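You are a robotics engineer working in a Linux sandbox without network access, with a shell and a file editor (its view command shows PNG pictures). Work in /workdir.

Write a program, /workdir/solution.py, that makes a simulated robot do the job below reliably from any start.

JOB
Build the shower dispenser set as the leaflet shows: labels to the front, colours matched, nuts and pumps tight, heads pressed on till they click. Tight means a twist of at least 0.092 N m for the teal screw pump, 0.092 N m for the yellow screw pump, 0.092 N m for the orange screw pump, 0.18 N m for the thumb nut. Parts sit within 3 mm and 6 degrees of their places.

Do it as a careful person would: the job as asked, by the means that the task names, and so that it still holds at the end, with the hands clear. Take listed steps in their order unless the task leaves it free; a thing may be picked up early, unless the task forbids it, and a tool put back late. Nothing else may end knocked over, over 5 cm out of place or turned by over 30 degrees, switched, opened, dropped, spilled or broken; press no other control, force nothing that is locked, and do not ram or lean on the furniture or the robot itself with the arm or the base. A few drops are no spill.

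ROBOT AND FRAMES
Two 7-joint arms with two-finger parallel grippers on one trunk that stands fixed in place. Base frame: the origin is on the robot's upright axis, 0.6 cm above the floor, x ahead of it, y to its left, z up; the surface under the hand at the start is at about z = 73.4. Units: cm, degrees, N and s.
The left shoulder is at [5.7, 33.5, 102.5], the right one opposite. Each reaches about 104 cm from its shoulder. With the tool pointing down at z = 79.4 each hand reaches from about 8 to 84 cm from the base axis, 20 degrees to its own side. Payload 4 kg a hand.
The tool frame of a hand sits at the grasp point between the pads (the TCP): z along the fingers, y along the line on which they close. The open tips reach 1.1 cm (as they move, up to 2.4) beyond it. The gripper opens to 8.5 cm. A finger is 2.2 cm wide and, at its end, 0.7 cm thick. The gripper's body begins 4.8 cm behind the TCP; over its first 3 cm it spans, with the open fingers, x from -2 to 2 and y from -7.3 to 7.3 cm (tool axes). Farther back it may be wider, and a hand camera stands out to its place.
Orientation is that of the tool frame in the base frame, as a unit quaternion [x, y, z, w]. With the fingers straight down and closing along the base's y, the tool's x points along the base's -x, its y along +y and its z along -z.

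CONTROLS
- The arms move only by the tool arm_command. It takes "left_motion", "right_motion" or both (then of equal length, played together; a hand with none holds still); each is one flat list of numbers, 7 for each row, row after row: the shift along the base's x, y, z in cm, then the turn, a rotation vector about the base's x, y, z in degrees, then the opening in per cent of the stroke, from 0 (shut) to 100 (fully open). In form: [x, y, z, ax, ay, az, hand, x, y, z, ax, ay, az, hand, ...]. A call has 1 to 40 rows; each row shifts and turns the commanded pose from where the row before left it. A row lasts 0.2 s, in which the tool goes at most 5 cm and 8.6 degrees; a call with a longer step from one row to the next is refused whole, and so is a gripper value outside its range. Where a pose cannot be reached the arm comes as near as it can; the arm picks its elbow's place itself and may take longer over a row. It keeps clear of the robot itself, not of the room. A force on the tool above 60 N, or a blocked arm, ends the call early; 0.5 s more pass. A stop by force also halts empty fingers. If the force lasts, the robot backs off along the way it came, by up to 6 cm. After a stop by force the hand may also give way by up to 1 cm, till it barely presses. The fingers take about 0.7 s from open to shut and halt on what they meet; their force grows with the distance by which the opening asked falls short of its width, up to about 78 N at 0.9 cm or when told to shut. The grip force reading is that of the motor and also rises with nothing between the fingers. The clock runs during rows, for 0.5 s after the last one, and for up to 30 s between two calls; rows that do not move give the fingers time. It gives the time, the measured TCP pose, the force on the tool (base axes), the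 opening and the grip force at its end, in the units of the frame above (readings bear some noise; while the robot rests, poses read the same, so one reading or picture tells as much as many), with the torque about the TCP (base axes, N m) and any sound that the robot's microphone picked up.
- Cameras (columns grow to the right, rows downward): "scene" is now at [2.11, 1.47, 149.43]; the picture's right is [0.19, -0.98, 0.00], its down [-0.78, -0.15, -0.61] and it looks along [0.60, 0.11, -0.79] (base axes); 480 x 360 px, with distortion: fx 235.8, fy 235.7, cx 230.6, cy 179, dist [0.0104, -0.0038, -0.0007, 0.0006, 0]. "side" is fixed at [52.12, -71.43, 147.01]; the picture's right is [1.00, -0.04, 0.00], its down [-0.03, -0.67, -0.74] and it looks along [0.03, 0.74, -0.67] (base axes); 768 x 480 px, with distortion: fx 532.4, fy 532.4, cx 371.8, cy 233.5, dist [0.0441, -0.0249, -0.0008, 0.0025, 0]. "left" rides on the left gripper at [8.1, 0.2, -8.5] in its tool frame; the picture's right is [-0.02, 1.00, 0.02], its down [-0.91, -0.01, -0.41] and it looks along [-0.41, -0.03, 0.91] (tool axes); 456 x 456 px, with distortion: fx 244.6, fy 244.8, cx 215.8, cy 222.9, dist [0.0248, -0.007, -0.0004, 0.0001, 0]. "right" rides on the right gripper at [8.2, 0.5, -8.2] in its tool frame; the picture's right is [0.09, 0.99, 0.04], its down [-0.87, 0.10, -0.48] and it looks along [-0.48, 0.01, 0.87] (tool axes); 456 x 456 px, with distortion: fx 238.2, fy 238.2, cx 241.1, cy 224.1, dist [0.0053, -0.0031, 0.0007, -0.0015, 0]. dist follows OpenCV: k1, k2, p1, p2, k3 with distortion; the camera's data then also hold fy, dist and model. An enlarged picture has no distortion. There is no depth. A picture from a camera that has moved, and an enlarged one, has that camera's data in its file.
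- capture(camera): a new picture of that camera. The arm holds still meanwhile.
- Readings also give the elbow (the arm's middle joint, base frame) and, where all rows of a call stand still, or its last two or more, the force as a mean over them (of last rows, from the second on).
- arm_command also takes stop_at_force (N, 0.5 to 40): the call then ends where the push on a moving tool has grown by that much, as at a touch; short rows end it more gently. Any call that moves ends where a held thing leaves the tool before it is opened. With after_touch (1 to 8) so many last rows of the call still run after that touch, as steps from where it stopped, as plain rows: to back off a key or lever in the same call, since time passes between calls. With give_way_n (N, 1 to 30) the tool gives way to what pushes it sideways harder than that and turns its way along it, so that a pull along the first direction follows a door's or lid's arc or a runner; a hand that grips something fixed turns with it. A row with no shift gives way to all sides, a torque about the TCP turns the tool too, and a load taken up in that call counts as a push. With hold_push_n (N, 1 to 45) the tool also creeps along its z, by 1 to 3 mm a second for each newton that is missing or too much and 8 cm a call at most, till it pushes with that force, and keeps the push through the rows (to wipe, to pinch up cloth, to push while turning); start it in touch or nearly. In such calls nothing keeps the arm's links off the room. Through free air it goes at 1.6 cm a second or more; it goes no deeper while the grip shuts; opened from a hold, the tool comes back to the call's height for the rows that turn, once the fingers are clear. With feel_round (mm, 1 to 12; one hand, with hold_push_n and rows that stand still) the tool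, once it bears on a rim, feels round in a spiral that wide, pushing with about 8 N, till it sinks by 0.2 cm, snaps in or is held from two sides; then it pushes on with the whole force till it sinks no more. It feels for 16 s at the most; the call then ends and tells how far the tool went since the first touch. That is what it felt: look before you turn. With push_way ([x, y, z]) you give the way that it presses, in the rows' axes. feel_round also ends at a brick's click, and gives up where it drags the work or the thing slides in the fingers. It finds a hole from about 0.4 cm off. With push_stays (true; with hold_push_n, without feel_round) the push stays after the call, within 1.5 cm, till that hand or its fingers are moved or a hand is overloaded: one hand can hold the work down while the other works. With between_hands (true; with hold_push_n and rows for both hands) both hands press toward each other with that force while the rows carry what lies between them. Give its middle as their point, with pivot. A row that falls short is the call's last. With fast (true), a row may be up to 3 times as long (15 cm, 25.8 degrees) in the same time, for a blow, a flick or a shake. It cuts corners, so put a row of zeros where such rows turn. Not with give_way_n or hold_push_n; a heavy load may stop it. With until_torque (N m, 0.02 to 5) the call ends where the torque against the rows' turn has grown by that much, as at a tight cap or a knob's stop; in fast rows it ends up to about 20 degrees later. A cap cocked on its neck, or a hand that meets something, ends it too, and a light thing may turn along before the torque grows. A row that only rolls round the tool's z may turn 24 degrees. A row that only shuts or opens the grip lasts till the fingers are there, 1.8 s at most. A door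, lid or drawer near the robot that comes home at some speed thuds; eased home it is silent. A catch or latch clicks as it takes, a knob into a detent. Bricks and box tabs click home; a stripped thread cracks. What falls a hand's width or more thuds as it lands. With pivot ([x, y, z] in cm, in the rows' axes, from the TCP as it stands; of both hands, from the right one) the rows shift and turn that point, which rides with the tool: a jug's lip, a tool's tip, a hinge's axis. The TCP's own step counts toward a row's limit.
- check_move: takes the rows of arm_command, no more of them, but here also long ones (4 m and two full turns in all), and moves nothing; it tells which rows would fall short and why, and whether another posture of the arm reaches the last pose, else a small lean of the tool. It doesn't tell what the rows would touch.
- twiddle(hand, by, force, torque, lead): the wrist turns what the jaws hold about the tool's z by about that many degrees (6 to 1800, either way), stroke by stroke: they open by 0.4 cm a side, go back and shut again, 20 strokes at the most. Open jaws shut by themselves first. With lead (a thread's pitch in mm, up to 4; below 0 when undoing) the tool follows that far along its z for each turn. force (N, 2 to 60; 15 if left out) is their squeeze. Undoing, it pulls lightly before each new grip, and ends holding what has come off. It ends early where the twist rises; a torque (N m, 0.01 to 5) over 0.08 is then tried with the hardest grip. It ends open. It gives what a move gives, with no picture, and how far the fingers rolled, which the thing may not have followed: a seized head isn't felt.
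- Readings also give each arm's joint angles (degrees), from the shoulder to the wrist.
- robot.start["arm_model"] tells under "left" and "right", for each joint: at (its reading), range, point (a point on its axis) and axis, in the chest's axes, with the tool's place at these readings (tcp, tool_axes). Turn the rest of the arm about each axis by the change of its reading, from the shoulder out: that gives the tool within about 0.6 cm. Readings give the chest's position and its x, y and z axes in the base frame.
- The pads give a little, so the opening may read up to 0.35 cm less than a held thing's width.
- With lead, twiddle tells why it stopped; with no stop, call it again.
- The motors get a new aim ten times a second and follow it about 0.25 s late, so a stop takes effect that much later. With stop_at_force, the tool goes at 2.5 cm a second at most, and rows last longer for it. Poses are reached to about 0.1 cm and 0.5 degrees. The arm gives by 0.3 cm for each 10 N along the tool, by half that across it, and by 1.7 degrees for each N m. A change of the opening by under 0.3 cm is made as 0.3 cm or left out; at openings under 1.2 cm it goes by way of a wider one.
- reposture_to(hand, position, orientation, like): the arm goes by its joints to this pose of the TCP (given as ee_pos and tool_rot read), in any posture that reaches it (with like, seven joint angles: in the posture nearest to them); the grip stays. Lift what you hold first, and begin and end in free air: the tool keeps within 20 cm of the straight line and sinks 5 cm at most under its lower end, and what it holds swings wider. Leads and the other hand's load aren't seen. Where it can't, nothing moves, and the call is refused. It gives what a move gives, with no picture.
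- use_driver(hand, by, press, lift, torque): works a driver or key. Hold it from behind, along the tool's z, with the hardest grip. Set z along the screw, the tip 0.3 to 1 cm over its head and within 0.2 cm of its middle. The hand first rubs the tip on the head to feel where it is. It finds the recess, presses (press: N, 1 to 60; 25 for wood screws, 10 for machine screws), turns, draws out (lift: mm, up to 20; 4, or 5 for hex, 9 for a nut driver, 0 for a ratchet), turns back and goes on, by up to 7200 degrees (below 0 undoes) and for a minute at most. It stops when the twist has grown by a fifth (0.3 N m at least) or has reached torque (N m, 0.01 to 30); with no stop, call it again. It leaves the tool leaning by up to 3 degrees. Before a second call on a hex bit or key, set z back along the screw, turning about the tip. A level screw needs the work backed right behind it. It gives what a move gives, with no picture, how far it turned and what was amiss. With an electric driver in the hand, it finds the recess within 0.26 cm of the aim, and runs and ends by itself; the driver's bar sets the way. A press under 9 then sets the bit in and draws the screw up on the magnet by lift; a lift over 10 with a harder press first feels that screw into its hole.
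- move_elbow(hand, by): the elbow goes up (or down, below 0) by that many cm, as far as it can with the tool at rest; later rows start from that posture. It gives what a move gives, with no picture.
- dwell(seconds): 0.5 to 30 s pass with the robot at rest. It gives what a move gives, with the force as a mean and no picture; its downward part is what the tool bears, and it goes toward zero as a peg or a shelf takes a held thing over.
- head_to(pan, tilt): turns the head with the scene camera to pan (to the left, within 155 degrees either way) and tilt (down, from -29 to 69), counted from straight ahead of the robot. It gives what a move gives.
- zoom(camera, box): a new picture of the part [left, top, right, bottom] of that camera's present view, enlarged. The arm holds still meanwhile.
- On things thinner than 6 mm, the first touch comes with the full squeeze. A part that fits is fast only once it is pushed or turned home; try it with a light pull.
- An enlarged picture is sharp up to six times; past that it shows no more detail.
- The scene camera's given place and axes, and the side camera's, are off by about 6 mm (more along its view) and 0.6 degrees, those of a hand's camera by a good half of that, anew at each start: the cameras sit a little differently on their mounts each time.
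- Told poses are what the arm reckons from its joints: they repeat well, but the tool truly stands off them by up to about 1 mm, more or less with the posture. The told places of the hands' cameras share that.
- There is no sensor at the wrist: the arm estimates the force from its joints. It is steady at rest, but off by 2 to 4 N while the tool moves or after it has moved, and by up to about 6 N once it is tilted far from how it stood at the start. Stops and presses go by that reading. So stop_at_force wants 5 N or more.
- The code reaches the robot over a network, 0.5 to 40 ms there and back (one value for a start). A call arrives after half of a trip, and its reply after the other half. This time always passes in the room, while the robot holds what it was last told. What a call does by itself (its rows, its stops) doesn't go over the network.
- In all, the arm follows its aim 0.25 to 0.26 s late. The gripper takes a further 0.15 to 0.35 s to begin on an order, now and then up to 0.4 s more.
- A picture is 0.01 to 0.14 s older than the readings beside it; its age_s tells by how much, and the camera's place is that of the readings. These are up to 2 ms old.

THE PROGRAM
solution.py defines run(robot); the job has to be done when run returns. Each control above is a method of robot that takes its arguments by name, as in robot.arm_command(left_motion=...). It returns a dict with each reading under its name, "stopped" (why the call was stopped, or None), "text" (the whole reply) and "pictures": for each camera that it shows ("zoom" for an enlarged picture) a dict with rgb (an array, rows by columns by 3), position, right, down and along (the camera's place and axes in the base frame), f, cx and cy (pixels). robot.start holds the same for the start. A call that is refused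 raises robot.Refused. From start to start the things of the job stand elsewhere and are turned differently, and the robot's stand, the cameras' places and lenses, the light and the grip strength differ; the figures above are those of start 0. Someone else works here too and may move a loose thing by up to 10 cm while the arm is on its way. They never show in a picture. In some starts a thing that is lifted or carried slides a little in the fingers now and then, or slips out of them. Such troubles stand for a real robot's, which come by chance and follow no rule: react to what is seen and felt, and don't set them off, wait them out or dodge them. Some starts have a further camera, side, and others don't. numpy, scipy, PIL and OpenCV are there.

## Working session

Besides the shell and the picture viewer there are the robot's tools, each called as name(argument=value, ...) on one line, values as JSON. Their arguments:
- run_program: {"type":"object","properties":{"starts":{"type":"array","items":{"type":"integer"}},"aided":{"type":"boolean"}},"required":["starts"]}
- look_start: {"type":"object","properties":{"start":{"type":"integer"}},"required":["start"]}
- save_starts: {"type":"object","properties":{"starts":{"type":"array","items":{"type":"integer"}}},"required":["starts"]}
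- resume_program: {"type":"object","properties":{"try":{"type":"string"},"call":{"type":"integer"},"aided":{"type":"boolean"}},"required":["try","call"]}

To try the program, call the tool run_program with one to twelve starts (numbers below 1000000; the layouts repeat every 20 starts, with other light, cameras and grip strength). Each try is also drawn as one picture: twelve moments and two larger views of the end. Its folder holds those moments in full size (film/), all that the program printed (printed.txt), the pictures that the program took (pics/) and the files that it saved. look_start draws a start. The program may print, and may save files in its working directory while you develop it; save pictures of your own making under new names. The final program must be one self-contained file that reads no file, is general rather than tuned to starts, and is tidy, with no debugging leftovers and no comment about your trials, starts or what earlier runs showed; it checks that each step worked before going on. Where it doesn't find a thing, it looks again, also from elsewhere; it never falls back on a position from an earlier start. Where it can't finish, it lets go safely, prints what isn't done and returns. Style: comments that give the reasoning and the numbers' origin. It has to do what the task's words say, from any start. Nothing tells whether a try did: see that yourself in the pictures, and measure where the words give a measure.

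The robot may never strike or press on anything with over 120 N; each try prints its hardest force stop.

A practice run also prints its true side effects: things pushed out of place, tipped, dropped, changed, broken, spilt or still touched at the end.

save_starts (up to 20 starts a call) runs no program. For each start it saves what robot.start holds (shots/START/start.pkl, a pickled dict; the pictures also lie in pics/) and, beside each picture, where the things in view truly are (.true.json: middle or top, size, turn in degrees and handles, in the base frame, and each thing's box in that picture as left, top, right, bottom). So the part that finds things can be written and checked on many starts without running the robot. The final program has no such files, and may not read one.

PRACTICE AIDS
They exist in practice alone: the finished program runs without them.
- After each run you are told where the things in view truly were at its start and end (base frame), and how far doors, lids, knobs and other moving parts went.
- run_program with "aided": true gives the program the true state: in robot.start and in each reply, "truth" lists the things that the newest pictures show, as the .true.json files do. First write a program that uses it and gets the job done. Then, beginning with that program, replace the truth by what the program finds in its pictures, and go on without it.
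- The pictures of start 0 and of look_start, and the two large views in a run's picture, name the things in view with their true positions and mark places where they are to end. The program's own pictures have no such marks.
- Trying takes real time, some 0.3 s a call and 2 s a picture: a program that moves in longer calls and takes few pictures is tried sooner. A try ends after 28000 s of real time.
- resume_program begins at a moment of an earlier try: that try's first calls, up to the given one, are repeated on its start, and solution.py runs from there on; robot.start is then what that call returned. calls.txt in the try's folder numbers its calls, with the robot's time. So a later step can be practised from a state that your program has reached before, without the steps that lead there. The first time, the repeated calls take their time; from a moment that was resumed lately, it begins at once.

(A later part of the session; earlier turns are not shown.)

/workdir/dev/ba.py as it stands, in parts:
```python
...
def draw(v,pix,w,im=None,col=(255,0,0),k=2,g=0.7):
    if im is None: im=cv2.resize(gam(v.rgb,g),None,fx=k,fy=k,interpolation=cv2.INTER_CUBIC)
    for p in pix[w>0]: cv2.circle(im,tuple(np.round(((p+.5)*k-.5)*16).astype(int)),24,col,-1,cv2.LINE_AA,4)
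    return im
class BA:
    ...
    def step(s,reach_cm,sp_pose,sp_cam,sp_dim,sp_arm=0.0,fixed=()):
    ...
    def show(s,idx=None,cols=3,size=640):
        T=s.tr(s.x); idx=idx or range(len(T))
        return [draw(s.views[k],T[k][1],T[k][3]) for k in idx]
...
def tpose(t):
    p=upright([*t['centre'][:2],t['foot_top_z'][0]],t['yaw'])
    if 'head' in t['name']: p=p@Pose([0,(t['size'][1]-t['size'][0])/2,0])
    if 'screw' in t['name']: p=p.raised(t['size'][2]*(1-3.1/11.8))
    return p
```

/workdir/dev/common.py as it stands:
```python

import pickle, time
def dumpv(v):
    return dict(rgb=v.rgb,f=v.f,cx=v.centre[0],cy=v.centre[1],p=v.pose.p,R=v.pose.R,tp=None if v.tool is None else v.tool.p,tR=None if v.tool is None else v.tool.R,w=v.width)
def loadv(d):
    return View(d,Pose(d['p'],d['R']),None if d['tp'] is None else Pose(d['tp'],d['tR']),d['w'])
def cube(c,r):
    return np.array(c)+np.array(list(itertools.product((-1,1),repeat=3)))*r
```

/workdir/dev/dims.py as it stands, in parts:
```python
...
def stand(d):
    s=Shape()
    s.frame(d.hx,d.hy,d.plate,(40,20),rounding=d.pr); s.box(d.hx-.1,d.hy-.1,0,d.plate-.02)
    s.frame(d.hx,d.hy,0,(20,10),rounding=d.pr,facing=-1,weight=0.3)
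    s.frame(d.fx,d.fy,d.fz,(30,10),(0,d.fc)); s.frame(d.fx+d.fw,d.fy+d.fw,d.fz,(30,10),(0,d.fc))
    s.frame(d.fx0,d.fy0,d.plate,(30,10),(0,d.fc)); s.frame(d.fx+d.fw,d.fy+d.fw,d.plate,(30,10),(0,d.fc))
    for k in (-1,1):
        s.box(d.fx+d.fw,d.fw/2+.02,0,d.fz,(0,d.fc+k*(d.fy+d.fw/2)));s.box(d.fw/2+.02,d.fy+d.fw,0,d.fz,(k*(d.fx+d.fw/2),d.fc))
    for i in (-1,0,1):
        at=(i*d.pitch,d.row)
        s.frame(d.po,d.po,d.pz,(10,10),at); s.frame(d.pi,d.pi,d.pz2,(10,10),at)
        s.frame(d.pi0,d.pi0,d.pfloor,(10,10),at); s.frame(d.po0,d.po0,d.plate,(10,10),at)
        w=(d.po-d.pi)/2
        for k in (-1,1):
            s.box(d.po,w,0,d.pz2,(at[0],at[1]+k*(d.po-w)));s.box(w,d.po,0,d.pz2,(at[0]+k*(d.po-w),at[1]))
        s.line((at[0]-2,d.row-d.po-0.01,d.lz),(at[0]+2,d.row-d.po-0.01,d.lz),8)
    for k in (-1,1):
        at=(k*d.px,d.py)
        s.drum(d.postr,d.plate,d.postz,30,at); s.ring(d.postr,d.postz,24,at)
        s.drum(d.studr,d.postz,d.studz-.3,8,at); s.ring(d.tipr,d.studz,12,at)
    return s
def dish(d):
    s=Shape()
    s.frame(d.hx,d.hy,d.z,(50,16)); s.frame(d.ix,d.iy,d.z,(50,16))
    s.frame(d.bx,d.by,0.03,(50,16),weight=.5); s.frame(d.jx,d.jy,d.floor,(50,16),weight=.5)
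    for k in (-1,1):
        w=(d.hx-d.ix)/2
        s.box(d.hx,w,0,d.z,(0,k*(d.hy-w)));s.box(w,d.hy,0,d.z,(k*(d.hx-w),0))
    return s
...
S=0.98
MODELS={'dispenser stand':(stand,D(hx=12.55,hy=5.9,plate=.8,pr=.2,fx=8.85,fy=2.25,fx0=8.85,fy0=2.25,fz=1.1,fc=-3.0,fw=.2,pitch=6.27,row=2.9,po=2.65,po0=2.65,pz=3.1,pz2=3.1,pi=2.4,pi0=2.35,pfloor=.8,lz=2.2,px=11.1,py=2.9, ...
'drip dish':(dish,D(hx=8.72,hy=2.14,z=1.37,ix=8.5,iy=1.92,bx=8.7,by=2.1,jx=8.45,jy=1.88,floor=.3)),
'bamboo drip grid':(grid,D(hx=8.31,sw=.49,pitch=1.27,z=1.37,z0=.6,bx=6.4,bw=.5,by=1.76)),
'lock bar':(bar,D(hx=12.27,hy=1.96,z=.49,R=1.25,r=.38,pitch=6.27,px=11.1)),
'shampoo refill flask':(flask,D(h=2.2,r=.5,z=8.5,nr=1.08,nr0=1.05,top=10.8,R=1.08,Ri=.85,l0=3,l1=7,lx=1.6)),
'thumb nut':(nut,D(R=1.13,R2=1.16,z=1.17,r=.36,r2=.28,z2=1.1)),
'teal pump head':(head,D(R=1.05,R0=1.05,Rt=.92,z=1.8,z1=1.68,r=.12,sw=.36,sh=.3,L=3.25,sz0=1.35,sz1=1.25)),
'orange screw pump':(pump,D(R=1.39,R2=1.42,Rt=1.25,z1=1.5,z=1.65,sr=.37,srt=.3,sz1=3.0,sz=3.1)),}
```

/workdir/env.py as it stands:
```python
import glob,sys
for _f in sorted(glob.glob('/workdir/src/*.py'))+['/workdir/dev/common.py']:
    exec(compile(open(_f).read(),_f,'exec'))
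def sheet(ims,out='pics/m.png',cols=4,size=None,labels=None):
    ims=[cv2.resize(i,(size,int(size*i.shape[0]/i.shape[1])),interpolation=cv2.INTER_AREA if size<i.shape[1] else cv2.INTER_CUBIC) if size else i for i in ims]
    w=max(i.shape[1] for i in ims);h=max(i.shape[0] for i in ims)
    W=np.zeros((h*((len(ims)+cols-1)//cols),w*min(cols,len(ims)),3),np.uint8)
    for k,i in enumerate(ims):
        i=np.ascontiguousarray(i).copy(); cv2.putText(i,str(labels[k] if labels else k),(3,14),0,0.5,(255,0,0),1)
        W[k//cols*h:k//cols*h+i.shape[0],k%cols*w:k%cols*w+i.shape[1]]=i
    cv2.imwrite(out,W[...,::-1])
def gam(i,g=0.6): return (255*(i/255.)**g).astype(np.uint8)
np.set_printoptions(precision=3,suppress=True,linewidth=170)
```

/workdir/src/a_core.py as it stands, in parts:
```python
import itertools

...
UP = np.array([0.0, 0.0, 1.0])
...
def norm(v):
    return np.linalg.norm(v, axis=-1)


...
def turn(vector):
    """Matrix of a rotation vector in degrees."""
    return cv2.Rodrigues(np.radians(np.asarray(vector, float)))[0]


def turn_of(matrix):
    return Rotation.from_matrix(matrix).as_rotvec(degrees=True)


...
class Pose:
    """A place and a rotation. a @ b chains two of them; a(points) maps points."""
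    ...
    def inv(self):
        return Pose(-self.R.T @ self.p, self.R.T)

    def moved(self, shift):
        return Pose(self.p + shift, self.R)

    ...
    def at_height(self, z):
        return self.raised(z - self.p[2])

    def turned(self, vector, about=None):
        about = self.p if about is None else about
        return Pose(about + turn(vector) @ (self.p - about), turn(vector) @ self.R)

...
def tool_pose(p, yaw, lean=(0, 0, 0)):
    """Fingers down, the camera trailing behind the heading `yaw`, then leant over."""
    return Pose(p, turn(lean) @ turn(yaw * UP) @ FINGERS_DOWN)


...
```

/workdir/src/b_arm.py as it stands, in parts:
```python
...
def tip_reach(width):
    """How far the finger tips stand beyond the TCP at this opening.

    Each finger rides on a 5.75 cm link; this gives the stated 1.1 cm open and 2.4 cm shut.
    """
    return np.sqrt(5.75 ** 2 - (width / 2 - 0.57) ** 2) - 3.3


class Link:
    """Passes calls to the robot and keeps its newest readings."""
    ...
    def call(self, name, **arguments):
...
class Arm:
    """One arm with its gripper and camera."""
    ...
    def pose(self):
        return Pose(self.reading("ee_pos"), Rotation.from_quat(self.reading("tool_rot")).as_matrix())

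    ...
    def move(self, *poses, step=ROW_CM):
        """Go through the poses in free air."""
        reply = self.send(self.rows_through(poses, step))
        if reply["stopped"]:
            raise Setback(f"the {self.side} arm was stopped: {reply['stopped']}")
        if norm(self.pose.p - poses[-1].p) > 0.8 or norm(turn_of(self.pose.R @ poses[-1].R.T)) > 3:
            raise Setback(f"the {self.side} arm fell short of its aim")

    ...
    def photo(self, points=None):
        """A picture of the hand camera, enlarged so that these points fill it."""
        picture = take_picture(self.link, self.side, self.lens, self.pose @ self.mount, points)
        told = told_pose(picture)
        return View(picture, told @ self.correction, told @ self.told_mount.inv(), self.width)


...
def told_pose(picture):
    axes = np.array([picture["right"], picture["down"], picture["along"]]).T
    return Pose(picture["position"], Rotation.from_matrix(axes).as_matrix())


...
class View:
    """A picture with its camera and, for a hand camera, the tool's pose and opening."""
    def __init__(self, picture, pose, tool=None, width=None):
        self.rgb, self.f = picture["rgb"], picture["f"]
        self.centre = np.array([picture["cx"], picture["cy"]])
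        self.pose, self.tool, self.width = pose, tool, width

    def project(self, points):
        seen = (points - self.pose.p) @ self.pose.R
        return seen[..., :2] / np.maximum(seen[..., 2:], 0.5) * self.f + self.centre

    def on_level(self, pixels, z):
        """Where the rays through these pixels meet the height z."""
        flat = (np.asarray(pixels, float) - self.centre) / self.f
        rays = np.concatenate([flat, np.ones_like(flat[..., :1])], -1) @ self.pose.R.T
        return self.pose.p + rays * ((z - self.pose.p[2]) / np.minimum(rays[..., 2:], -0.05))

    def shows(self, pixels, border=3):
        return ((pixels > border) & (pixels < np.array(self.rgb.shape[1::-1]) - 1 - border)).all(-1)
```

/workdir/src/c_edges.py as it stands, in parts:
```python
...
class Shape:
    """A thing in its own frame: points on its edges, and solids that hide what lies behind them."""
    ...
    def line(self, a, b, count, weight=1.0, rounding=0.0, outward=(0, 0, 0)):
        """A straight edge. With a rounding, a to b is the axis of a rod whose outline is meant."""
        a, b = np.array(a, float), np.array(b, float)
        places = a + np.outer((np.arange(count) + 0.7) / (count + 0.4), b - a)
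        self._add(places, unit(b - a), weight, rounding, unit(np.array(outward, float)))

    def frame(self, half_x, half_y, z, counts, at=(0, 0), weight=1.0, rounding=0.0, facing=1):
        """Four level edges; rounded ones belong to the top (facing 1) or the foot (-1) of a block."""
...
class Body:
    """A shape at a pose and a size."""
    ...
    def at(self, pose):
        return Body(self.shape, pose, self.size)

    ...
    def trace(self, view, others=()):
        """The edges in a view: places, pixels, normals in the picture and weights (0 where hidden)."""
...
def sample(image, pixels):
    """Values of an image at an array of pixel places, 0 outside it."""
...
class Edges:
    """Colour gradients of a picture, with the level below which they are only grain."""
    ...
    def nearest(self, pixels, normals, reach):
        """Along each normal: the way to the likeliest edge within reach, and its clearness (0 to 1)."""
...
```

View /workdir/pics/m.png

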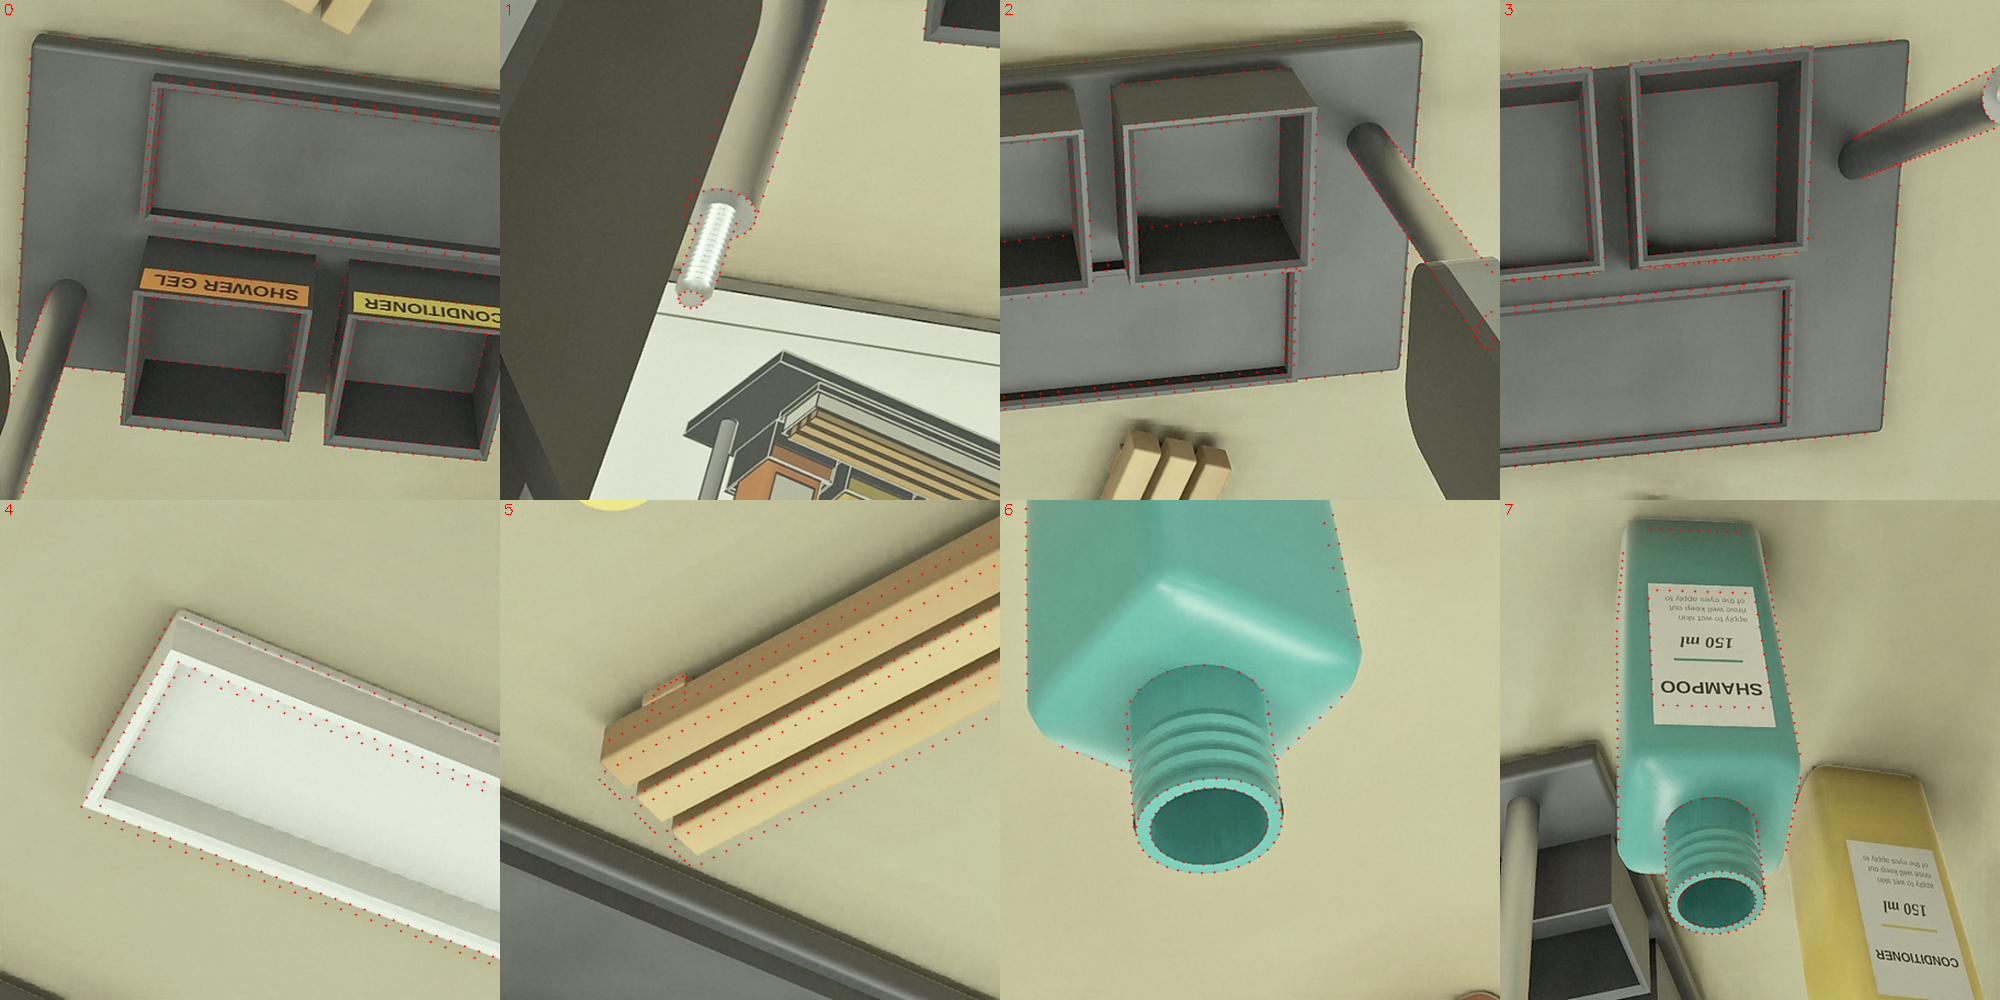

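```bash
cd /workdir; python3 - <<'E'
import re
s=open('dev/dims.py').read()
s=s.replace("s.frame(d.fx,d.fy,d.fz,(30,10),(0,d.fc));","s.frame(d.fx,d.fy,d.fz2,(30,10),(0,d.fc));")
s=s.replace("s.frame(d.ix,d.iy,d.z,(50,16))","s.frame(d.ix,d.iy,d.z2,(50,16))").replace("s.box(d.hx,w,0,d.z,(0,k*(d.hy-w)));s.box(w,d.hy,0,d.z,","s.box(d.hx,w,0,d.z2,(0,k*(d.hy-w)));s.box(w,d.hy,0,d.z2,")
s=s.replace("d.fw/2+.02,0,d.fz,","d.fw/2,0,d.fz2,").replace("s.box(d.fw/2+.02,d.fy+d.fw,0,d.fz,","s.box(d.fw/2,d.fy+d.fw,0,d.fz2,")
s+='''
MODELS['dispenser stand'][1].update(hx=12.569, hy=5.894, plate=0.98, pr=0.207, fx=8.78, fy=2.19, fx0=8.78, fy0=2.19, fz=1.37,fz2=1.22, fc=-2.924, fw=0.29, pitch=6.189, row=2.808, po=2.576, po0=2.579, pz=3.47, pz2=3.32, pi=2.278, pi0=2.278, pfloor=0.98, lz=2.47, px=11.028, py=2.808, postr=0.573, postz=9.93, studr=0.292, studz=11.48, tipr=0.190)
MODELS['drip dish'][1].update(hx=8.7,hy=2.12,ix=8.41,iy=1.83,jx=8.41,jy=1.83,z2=1.22)
MODELS['shampoo refill flask'][1].update(h=2.198, r=0.643, z=8.97, nr=1.162, nr0=1.169, top=10.8, R=1.128, Ri=0.912, l0=2.95, l1=7.55, lx=1.553)
MODELS['lock bar'][1].update(hx=12.263, hy=1.920, z=0.5, R=1.251, r=0.357, pitch=6.191, px=11.021)
'''
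open('dev/dims.py','w').write(s)
E
cat > t3.py <<'E'
from dev.ba import *
d=pickle.load(open('runs/007_start15/cap.pkl','rb'))
T={t['name']:t for t in d['truth']}
cam=np.array([ 0.459,-0.054,-0.087,-0.407,0.294,-0.033])
n='dispenser stand'
cam[:3]+=d['views'][n][0]['R'].T@UP*0.175
b=BA(n,[loadv(v) for v in d['views'][n]],tpose(T[n]),cam)
for r in (.15,.15,.1): b.step(r,[.3,.3,0,0,0,2],[0]*6,0)
for r in (.1,.1,.07,.05,.05,.05): b.step(r,[.3,.3,0,0,0,2],[.5]*6,.1,0.02,fixed=['plate'])
b.rep(); cam=b.x[6:12]
ims=b.show([1])
for n,idx in (('drip dish',[1]),('bamboo drip grid',[1]),('shampoo refill flask',[6]),('lock bar',[])):
    b=BA(n,[loadv(v) for v in d['views'][n]],tpose(T[n]),cam)
    for r in (.2,.15,.1): b.step(r,[.3,.3,0,0,0,2],[0]*6,0)
    for r in (.15,.1,.1,.1,.07,.05,.05,.05): b.step(r,[.3,.3,.01,0,0,2],[0]*6,.1,0.01)
    print(n);b.rep()
    if idx: ims+=b.show(idx)
cam=None
for n,idx in (('thumb nut',[0]),('teal pump head',[0,3]),('orange screw pump',[3])):
    b=BA(n,[loadv(v) for v in d['views'][n]],tpose(T[n]),cam)
    sc=[.5]*6 if cam is None else [0]*6
    for r in (.7,.5,.4,.3,.2,.15,.1)[0 if cam is None else 3:]: b.step(r,[.1,.1,0,0,0,2],sc,0)
    for r in (.2,.15,.1,.1,.1,.07,.05,.05,.05): b.step(r,[.3,.3,.0,0,0,2],sc,.1,0.01,fixed=['z'] if cam is None else [])
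    print(n);b.rep(); cam=b.x[6:12]
    if idx: ims+=b.show(idx)
sheet(ims,cols=4,size=500)
E
time python3 t3.py
```

```text
sup 0.50 pose [ 0.057  0.028  0.     0.     0.    -0.44 ] cam [ 0.469  0.035 -0.268 -0.384  0.287 -0.033]
    hx=12.569, hy=5.894, plate=0.980, pr=0.188, fx=8.813, fy=2.208, fx0=8.744, fy0=2.203, fz=1.329, fc=-2.906, fw=0.277, pitch=6.189, row=2.810, po=2.575, po0=2.576, pz=3.489, pz2=3.336, pi=2.278, pi0=2.279, pfloor=0.980, lz=2.489, px=11.028, py=2.806, postr=0.573, postz=9.951, studr=0.293, studz=11.499, tipr=0.190, fz2=1.171
    arm [-0.011 -0.003 -0.021  0.009 -0.005  0.011  0.007  0.001  0.     0.005  0.004 -0.014 -0.011  0.004  0.024]
drip dish
sup 0.57 pose [ 0.034  0.067  0.004  0.     0.    -0.047] cam [ 0.469  0.035 -0.268 -0.384  0.287 -0.033]
    hx=8.703, hy=2.131, z=1.370, ix=8.408, iy=1.834, bx=8.675, by=2.100, jx=8.415, jy=1.853, floor=0.383, z2=1.269
    arm [ 0.008  0.004  0.     0.02   0.014 -0.008 -0.028 -0.019  0.004]
bamboo drip grid
sup 0.47 pose [ 0.058  0.084 -0.001  0.     0.     0.258] cam [ 0.469  0.035 -0.268 -0.384  0.287 -0.033]
    hx=8.300, sw=0.467, pitch=1.251, z=1.325, z0=0.437, bx=6.420, bw=0.504, by=1.770
    arm [-0.001  0.008  0.004  0.004  0.005 -0.007 -0.003 -0.013  0.003]
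shampoo refill flask
sup 0.56 pose [-0.023  0.06   0.003  0.     0.     0.116] cam [ 0.469  0.035 -0.268 -0.384  0.287 -0.033]
    h=2.205, r=0.673, z=8.998, nr=1.162, nr0=1.183, top=10.821, R=1.128, Ri=0.912, l0=2.928, l1=7.777, lx=1.551
    arm [-0.003 -0.001 -0.006  0.017  0.002  0.003 -0.019  0.007  0.003  0.005 -0.008 -0.003]
lock bar
sup 0.54 pose [ 0.007 -0.026  0.011  0.     0.    -0.235] cam [ 0.469  0.035 -0.268 -0.384  0.287 -0.033]
    hx=12.266, hy=1.920, z=0.534, R=1.252, r=0.358, pitch=6.191, px=11.024
    arm [ 0.006 -0.008 -0.012  0.013  0.009 -0.013 -0.019 -0.002  0.013]
thumb nut
sup 0.55 pose [ 0.03  -0.088  0.     0.     0.    -0.   ] cam [ 0.181  0.18   0.124  0.036  0.26  -0.208]
    R=1.209, R2=1.182, z=1.170, r=0.397, r2=0.280, z2=1.100
    arm [ 0.009  0.003  0.002  0.    -0.009 -0.011 -0.001  0.002 -0.    -0.009  0.005  0.009]
teal pump head
sup 0.35 pose [ 0.04  -0.127  0.     0.     0.    -0.627] cam [ 0.181  0.18   0.124  0.036  0.26  -0.208]
    R=1.054, R0=1.023, Rt=0.919, z=1.789, z1=1.662, r=0.118, sw=0.359, sh=0.268, L=3.299, sz0=1.338, sz1=1.339
    arm [-0.005 -0.006  0.003 -0.001 -0.003 -0.004  0.005  0.011 -0.     0.001 -0.002 -0.   ]
orange screw pump
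sup 0.31 pose [-0.115 -0.078  0.     0.     0.     0.   ] cam [ 0.181  0.18   0.124  0.036  0.26  -0.208]
    R=1.425, R2=1.428, Rt=1.252, z1=1.372, z=1.571, sr=0.391, srt=0.385, sz1=3.017, sz=3.014
    arm [-0.007  0.009 -0.017 -0.001 -0.002  0.     0.005 -0.011  0.007  0.009  0.008  0.011 -0.    -0.001  0.001 -0.007 -0.004  0.   ]
real	0m30.121s
user	0m33.050s
sys	0m0.276s
```

View /workdir/pics/m.png

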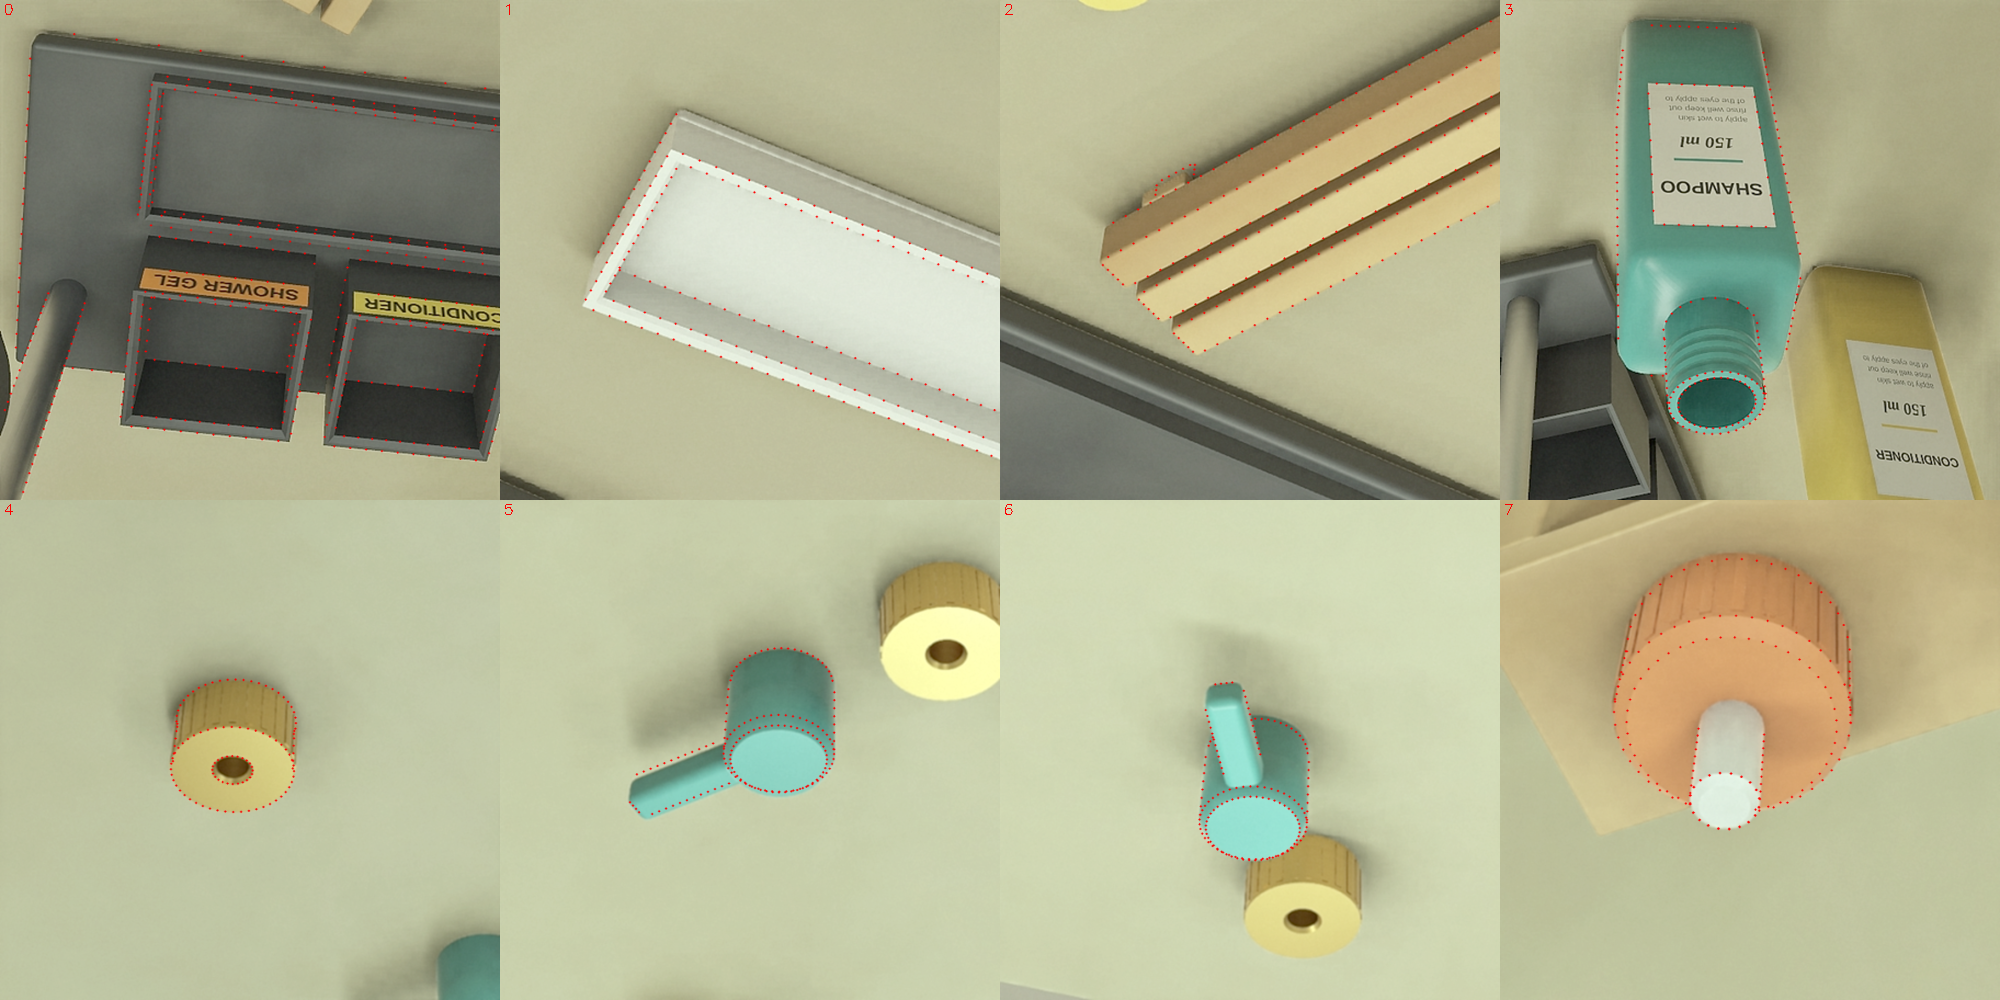

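```bash
cd /workdir; cat > t4.py <<'E'
from dev.ba import *
def pads(d,w):
    s=Shape(); tip=tip_reach(w)+d.dz; 
    for k in (-1,1):
        y0=k*(w/2+d.y0); y1=k*(w/2+d.t1); y2=k*(w/2+d.t2); z0=tip-d.L; z1=tip-d.r
        s.line((d.hx,y1,z0),(d.hx,y1,z1),20); s.line((d.hx,y2,z0),(d.hx,y2,z1),20)
        s.line((-d.hx2,y0,z0),(-d.hx2,y0,z1),20)
        s.line((-d.hx+d.r,y0,tip),(d.hx-d.r,y0,tip),8)
        s.line((d.hx-d.r,y0,z1),(d.hx-d.r,y2,z1),8,1,d.r,(1,0,1))
        s.line((d.hx,y1,z0),(d.hx,y2,z0),8)
        s.line((d.hx,y1,z0),(d.hx-.3,y1,z0),3)
        s.line((-d.hx2,y0,z0),(-d.hx2,y1,z0),3)
    return s
if __name__=='__main__':
  d=pickle.load(open('runs/007_start15/cap.pkl','rb'))
  d2=pickle.load(open('runs/006_start15/cap.pkl','rb'))
  cam=np.array([ 0.469,0.035,-0.268,-0.384,0.287,-0.033])
  V=[loadv(v) for v in d['fing']['left']+d2['fing']['left']]
  for v in V: v.pose=v.tool.inv()@v.pose@Pose(cam[:3],turn(cam[3:])); print(v.width,v.f,v.pose.p)
  E=[Edges(v.rgb) for v in V]
  dd=D(dz=0,y0=0,t1=.12,t2=.75,L=3.75,r=.5,hx=1.1,hx2=1.1); keys=list(dd)
  x=np.r_[list(dd.values()),np.zeros(6),np.zeros(2*len(V))]; x0=x.copy(); n=len(keys)
  sp=np.r_[[.1]*n,1e-6,.1,1e-6,.3,.3,.3,[0.01]*(2*len(V))]
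  def tr(x):
    return [Body(pads(D(zip(keys,x)),v.width+x[n+6+2*i]),Pose(x[n:n+3]+UP*x[n+7+2*i],turn(x[n+3:n+6]))).trace(v) for i,v in enumerate(V)]
  for reach in (14,14,10,8,6,4,3,2,2):
    T=tr(x); Ts=[tr(x+1e-4*e) for e in np.eye(len(x))]; J=[];r=[];W=[]
    for k,(pl,pix,nn,w) in enumerate(T):
        m=w>0
        off,cl=E[k].nearest(pix[m],nn[m],reach)
        J.append(np.array([((t[k][1]-pix)*nn).sum(1)[m]/1e-4 for t in Ts]).T/reach); r.append(off/reach); W.append(w[m]*cl)
    J=np.vstack(J);r=np.concatenate(r);W=np.concatenate(W); dx=np.zeros(len(x))
    for it in range(8):
        e=r-J@dx; w=W/(1+(e/0.3)**2)**2*8
        dx=np.linalg.solve(J.T@(J*w[:,None])+np.diag(1/sp**2),J.T@(w*r)-(x-x0)/sp**2)
    x+=dx
  print(w.mean()/8,dict(zip(keys,np.round(x,3).tolist())),x[n:n+6],x[n+6:].reshape(-1,2).T)
  T=tr(x); sheet([draw(V[k],T[k][1],T[k][3],g=.5) for k in (0,3,4)],cols=3,size=660)
E
python3 t4.py
```

```text
8.06 715.1 [ 7.701  0.354 -8.357]
8.06 686.4 [ 7.701  0.354 -8.357]
5.05 781.5 [ 7.701  0.354 -8.357]
5.05 761.1 [ 7.701  0.354 -8.357]
1.52 767.0 [ 7.701  0.354 -8.357]
8.06 715.1 [ 7.701  0.354 -8.357]
8.06 686.4 [ 7.701  0.354 -8.357]
1.48 767.0 [ 7.701  0.354 -8.357]
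0.9442878349722609 {'dz': 0.026, 'y0': 0.004, 't1': 0.162, 't2': 0.666, 'L': 3.763, 'r': 0.507, 'hx': 1.093, 'hx2': 1.112} [-0.    -0.025  0.    -0.012 -0.053 -0.025] [[-0.    -0.    -0.002 -0.007  0.009  0.     0.002 -0.006]
 [ 0.002  0.004 -0.002 -0.001 -0.004  0.001  0.005 -0.004]]
```

View /workdir/pics/m.png

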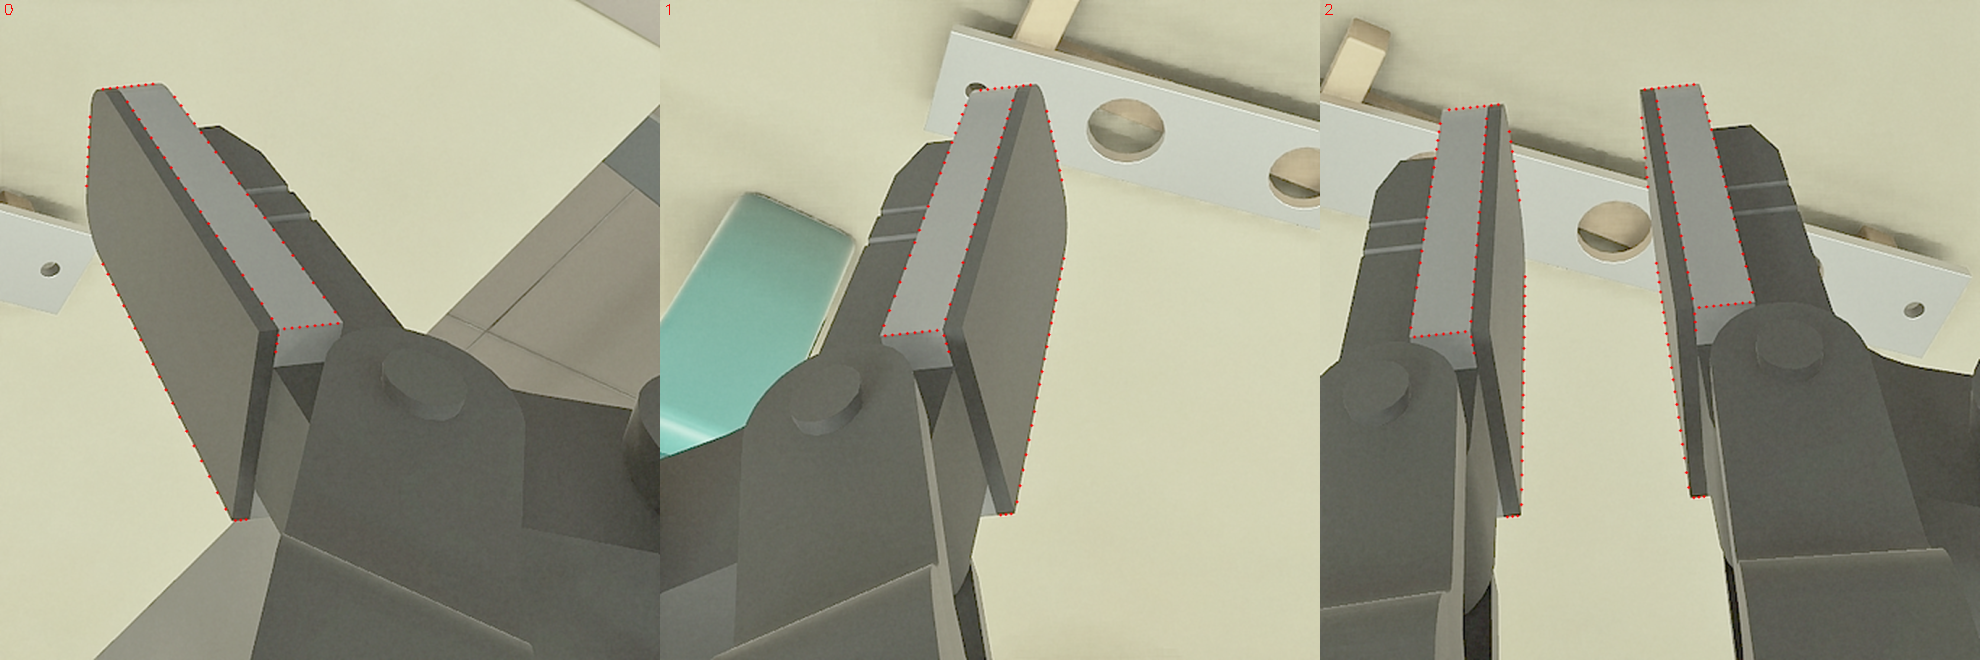

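```bash
cd /workdir; cat >> src/c_edges.py <<'E'


# ---------------------------------------------------------------- fitting a body to pictures
#
# A "doubt" lists how far off a first guess may be: shifts along x, y, z (cm), turns about
# x, y, z (degrees) and the size (a fraction). A zero keeps that figure as it is.

def changed(body, change, pivot):
    return Body(body.shape, body.pose.turned(change[3:6], pivot).moved(change[:3]), body.size * (1 + change[6]))


def pixels_per_cm(view, places):
    return view.f / max(float(np.median((places - view.pose.p) @ view.pose.R[:, 2])), 1.0)


def match(body, view, changes, pivot, blur, paint=None, most=160):
    """How well the body, changed in each of these ways, lies on edges (and on its own colour)."""
    places, _, normals, weights = body.trace(view, view.screens)
    chosen = np.flatnonzero(weights)
    if len(chosen) < 8:
        return np.zeros(len(changes))
    chosen = chosen[np.linspace(0, len(chosen) - 1, min(most, len(chosen))).astype(int)]
    turns = Rotation.from_rotvec(changes[:, 3:6], degrees=True).as_matrix().transpose(0, 2, 1)

    def spots(points):
        grown = (points - body.pose.p) * (1 + changes[:, 6, None, None]) + body.pose.p
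        return view.project((grown - pivot) @ turns + pivot + changes[:, None, :3])

    x, y = normals[chosen].T
    field = sample(view.edges.field(blur * pixels_per_cm(view, places[chosen])), spots(places[chosen]))
    agreement = np.maximum(field[..., 0] * (x * x - y * y) + field[..., 1] * 2 * x * y, 0)
    score = agreement @ weights[chosen] / weights[chosen].sum()
    if paint:
        score = (score + sample(view.paint(paint), spots(body(body.shape.core))).mean(1)) / 2
    return score


def search(body, views, doubt, pivot, paint, count=1200):
    """The best few poses within the doubt: random tries, narrowed round the best as the blur shrinks."""
    radius = np.percentile(norm(body(body.shape.samples[:, :3]) - pivot), 80)
    lever = np.array([1, 1, 1, *[np.radians(radius)] * 3, radius])      # cm that a unit of each change moves an edge
    finest = 1.2 / max(pixels_per_cm(view, body.pose.p[None]) for view in views)
    blur = max((doubt * lever).max() / 7, finest)
    random = np.random.default_rng(0)
    changes = np.vstack([np.zeros(7), random.uniform(-1, 1, (2 * count, 7)) * doubt])
    for _ in range(2 + int(np.log(blur / finest) / np.log(1.6) + 0.99)):
        scores = sum(match(body, view, changes, pivot, max(blur, finest), paint) for view in views)
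        best = []
        for change in changes[np.argsort(-scores)[:300]]:
            if len(best) < 12 and all(norm((change - other) * lever) > blur for other in best):
                best.append(change)
        steps = random.normal(size=(count, 7)) * np.minimum(doubt / 2, blur / lever) * random.uniform(0.3, 1.3, (count, 1))
        changes = np.clip(np.vstack([best, np.resize(best, (count, 7)) + steps]), -1.3 * doubt, 1.3 * doubt)
        blur = max(blur / 1.6, 0.7 * finest)
    distinct = [change for change in best if norm((change - best[0]) * lever) > 2.5 * finest]
    return best[:1] + distinct[:2]


def polish(body, views, doubt, pivot, change):
    """Robust least squares on the nearest edges. Returns the body and the share of its edges found."""
    free = doubt > 0
    for reach in (4, 3, 2, 2):
        now = changed(body, change, pivot)
        rows, misses, trust, total = [], [], [], 0.0
        for view in views:
            places, pixels, normals, weights = now.trace(view, view.screens)
            places, pixels, normals, weights = (a[weights > 0] for a in (places, pixels, normals, weights))
            if len(places) < 8:
                continue
            miss, clear = view.edges.nearest(pixels, normals, reach)
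            slant = -((pixels - view.centre) * normals).sum(1, keepdims=True)
            depth = (places - view.pose.p) @ view.pose.R[:, 2:]
            pull = np.hstack([view.f * normals, slant]) @ view.pose.R.T / depth
            # One unit of misfit: a pixel, or the 0.02 cm to which models and arm poses are good.
            unit_miss = max(1.0, 0.02 * pixels_per_cm(view, places))
            rows.append(np.hstack([pull, np.radians(np.cross(places - pivot - change[:3], pull)),
                                   (pull * (places - now.pose.p)).sum(1, keepdims=True)])[:, free] / unit_miss)
            misses.append(miss / unit_miss)
            trust.append(weights * clear)
            total += weights.sum()
        if not rows:
            return body, 0.0
        rows, misses, trust = np.vstack(rows), np.concatenate(misses), np.concatenate(trust)
        prior = 1 / doubt[free] ** 2
        step = np.zeros(free.sum())
        for _ in range(6):
            weights = trust / (1 + ((misses - rows @ step) / (0.6 * reach)) ** 2) ** 2
            step = np.linalg.solve(rows.T @ (rows * weights[:, None]) + np.diag(prior),
                                   rows.T @ (weights * misses) - prior * change[free])
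        change = change.copy()
        change[free] += step
    return changed(body, change, pivot), float(weights.sum() / total)


def align(body, views, doubt, pivot=None, paint=None):
    """Fit a body to the views. Returns it with the share of its edges that were found."""
    doubt = np.array(doubt, float)
    pivot = body.pose.p if pivot is None else np.asarray(pivot, float)
    return max((polish(body, views, doubt, pivot, change) for change in search(body, views, doubt, pivot, paint)),
               key=lambda fitted: fitted[1])
E
python3 - <<'E'
s=open('/workdir/src/b_arm.py').read()
s=s.replace("""        self.pose, self.tool, self.width = pose, tool, width
""","""        self.pose, self.tool, self.width = pose, tool, width
        self.screens = []       # bodies that may hide what is looked for

    @functools.cached_property
    def edges(self):
        return Edges(self.rgb)

    def from_tool(self):
        \"\"\"The same picture with the tool frame as its world.\"\"\"
        view = copy.copy(self)
        view.pose, view.tool = self.tool.inv() @ self.pose, Pose()
        view.screens = [body.at(self.tool.inv() @ body.pose) for body in self.screens]
        return view
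""")
open('/workdir/src/b_arm.py','w').write(s)
s=open('/workdir/src/a_core.py').read()
s=s.replace("import itertools","import copy\nimport functools\nimport itertools")
open('/workdir/src/a_core.py','w').write(s)
E
cat > src/d_shapes.py <<'E'


# ---------------------------------------------------------------- the things

def pads_shape(width):
    """The edges of both finger pads that the hand's own camera sees, in the tool frame."""
    shape, tip = Shape(), tip_reach(width)
    heel, bend = tip - 3.75, tip - 0.5
    for side in (-1, 1):
        face, seam, back = (side * (width / 2 + depth) for depth in (0, 0.16, 0.665))
        for x, y in ((1.095, seam), (1.095, back), (-1.11, face)):
            shape.line((x, y, heel), (x, y, bend), 20)
        shape.line((-0.6, face, tip), (0.6, face, tip), 10)
        shape.line((0.595, face, bend), (0.595, back, bend), 10, 1, 0.5, (1, 0, 1))
        shape.line((1.095, seam, heel), (1.095, back, heel), 10)
        shape.line((-1.11, face, heel), (-1.11, seam, heel), 3)
    return shape
E
cat > dev/cap1.py <<'E'
def run(robot):
    link=Link(robot); arms=[Arm(link,'left'),Arm(link,'right')]
    out={'truth':list(robot.start['truth']),'over':[],'fing':{}}
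    for a in arms:
        vs=[]
        for k in range(2):
            z=tip_reach(a.width)
            for s in (1,-1):
                vs.append(dumpv(a.photo(a.pose(cube([0,s*(a.width/2+0.3),z-1.9],np.array([1.7,1.0,2.4]))))))
            if k==0: a.move(a.pose.at_height(104),tool_pose([20,a.sign*68,102],a.sign*120))
        out['fing'][a.side]=vs
    link.call('head_to',pan=10,tilt=56)
    for y0 in (80,170):
        for x0 in (45,165,285):
            q=link.call('zoom',camera='scene',box=[x0,y0,x0+136,y0+102])
            out['truth']+=q['truth']
            q=q['pictures']['zoom']
            out['over'].append(dumpv(View(q,told_pose(q))))
    pickle.dump(out,open('cap.pkl','wb'))
E
cat src/*.py dev/common.py dev/cap1.py > solution.py
cat > t5.py <<'E'
from dev.ba import *
d=pickle.load(open('runs/007_start15/cap.pkl','rb'))
for side in ('left','right'):
  for idx in ((0,1),(2,3),(4,)):
    V=[loadv(d['fing'][side][i]).from_tool() for i in idx]
    t=time.time()
    b,q=align(Body(pads_shape(V[0].width),Pose()),V,[.8,.8,.8,.8,.8,.8,0])
    C=V[0].pose.inv()@b.pose.inv()@V[0].pose
    print(side,idx,'%.2f'%q,C.p,turn_of(C.R),b.pose.p,time.time()-t)
E
python3 t5.py
```

```text
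left (0, 1) 0.97 [ 0.506  0.037 -0.281] [-0.405  0.235 -0.007] [ 0.033 -0.537  0.347] 0.21495342254638672
left (2, 3) 0.96 [ 0.5    0.032 -0.282] [-0.406  0.251 -0.02 ] [ 0.028 -0.536  0.346] 0.24560952186584473
left (4,) 0.87 [ 0.499  0.075 -0.24 ] [-0.244  0.266 -0.002] [ 0.06  -0.535  0.303] 0.1642897129058838
right (0, 1) 0.94 [0.097 0.199 0.058] [ 0.055  0.347 -0.346] [ 0.187 -0.198  0.033] 0.21535181999206543
right (2, 3) 0.89 [0.102 0.17  0.056] [-0.076  0.325 -0.327] [ 0.18  -0.198  0.04 ] 0.2270052433013916
right (4,) 0.83 [0.091 0.222 0.12 ] [ 0.124  0.364 -0.358] [ 0.227 -0.199 -0.02 ] 0.15660619735717773
```

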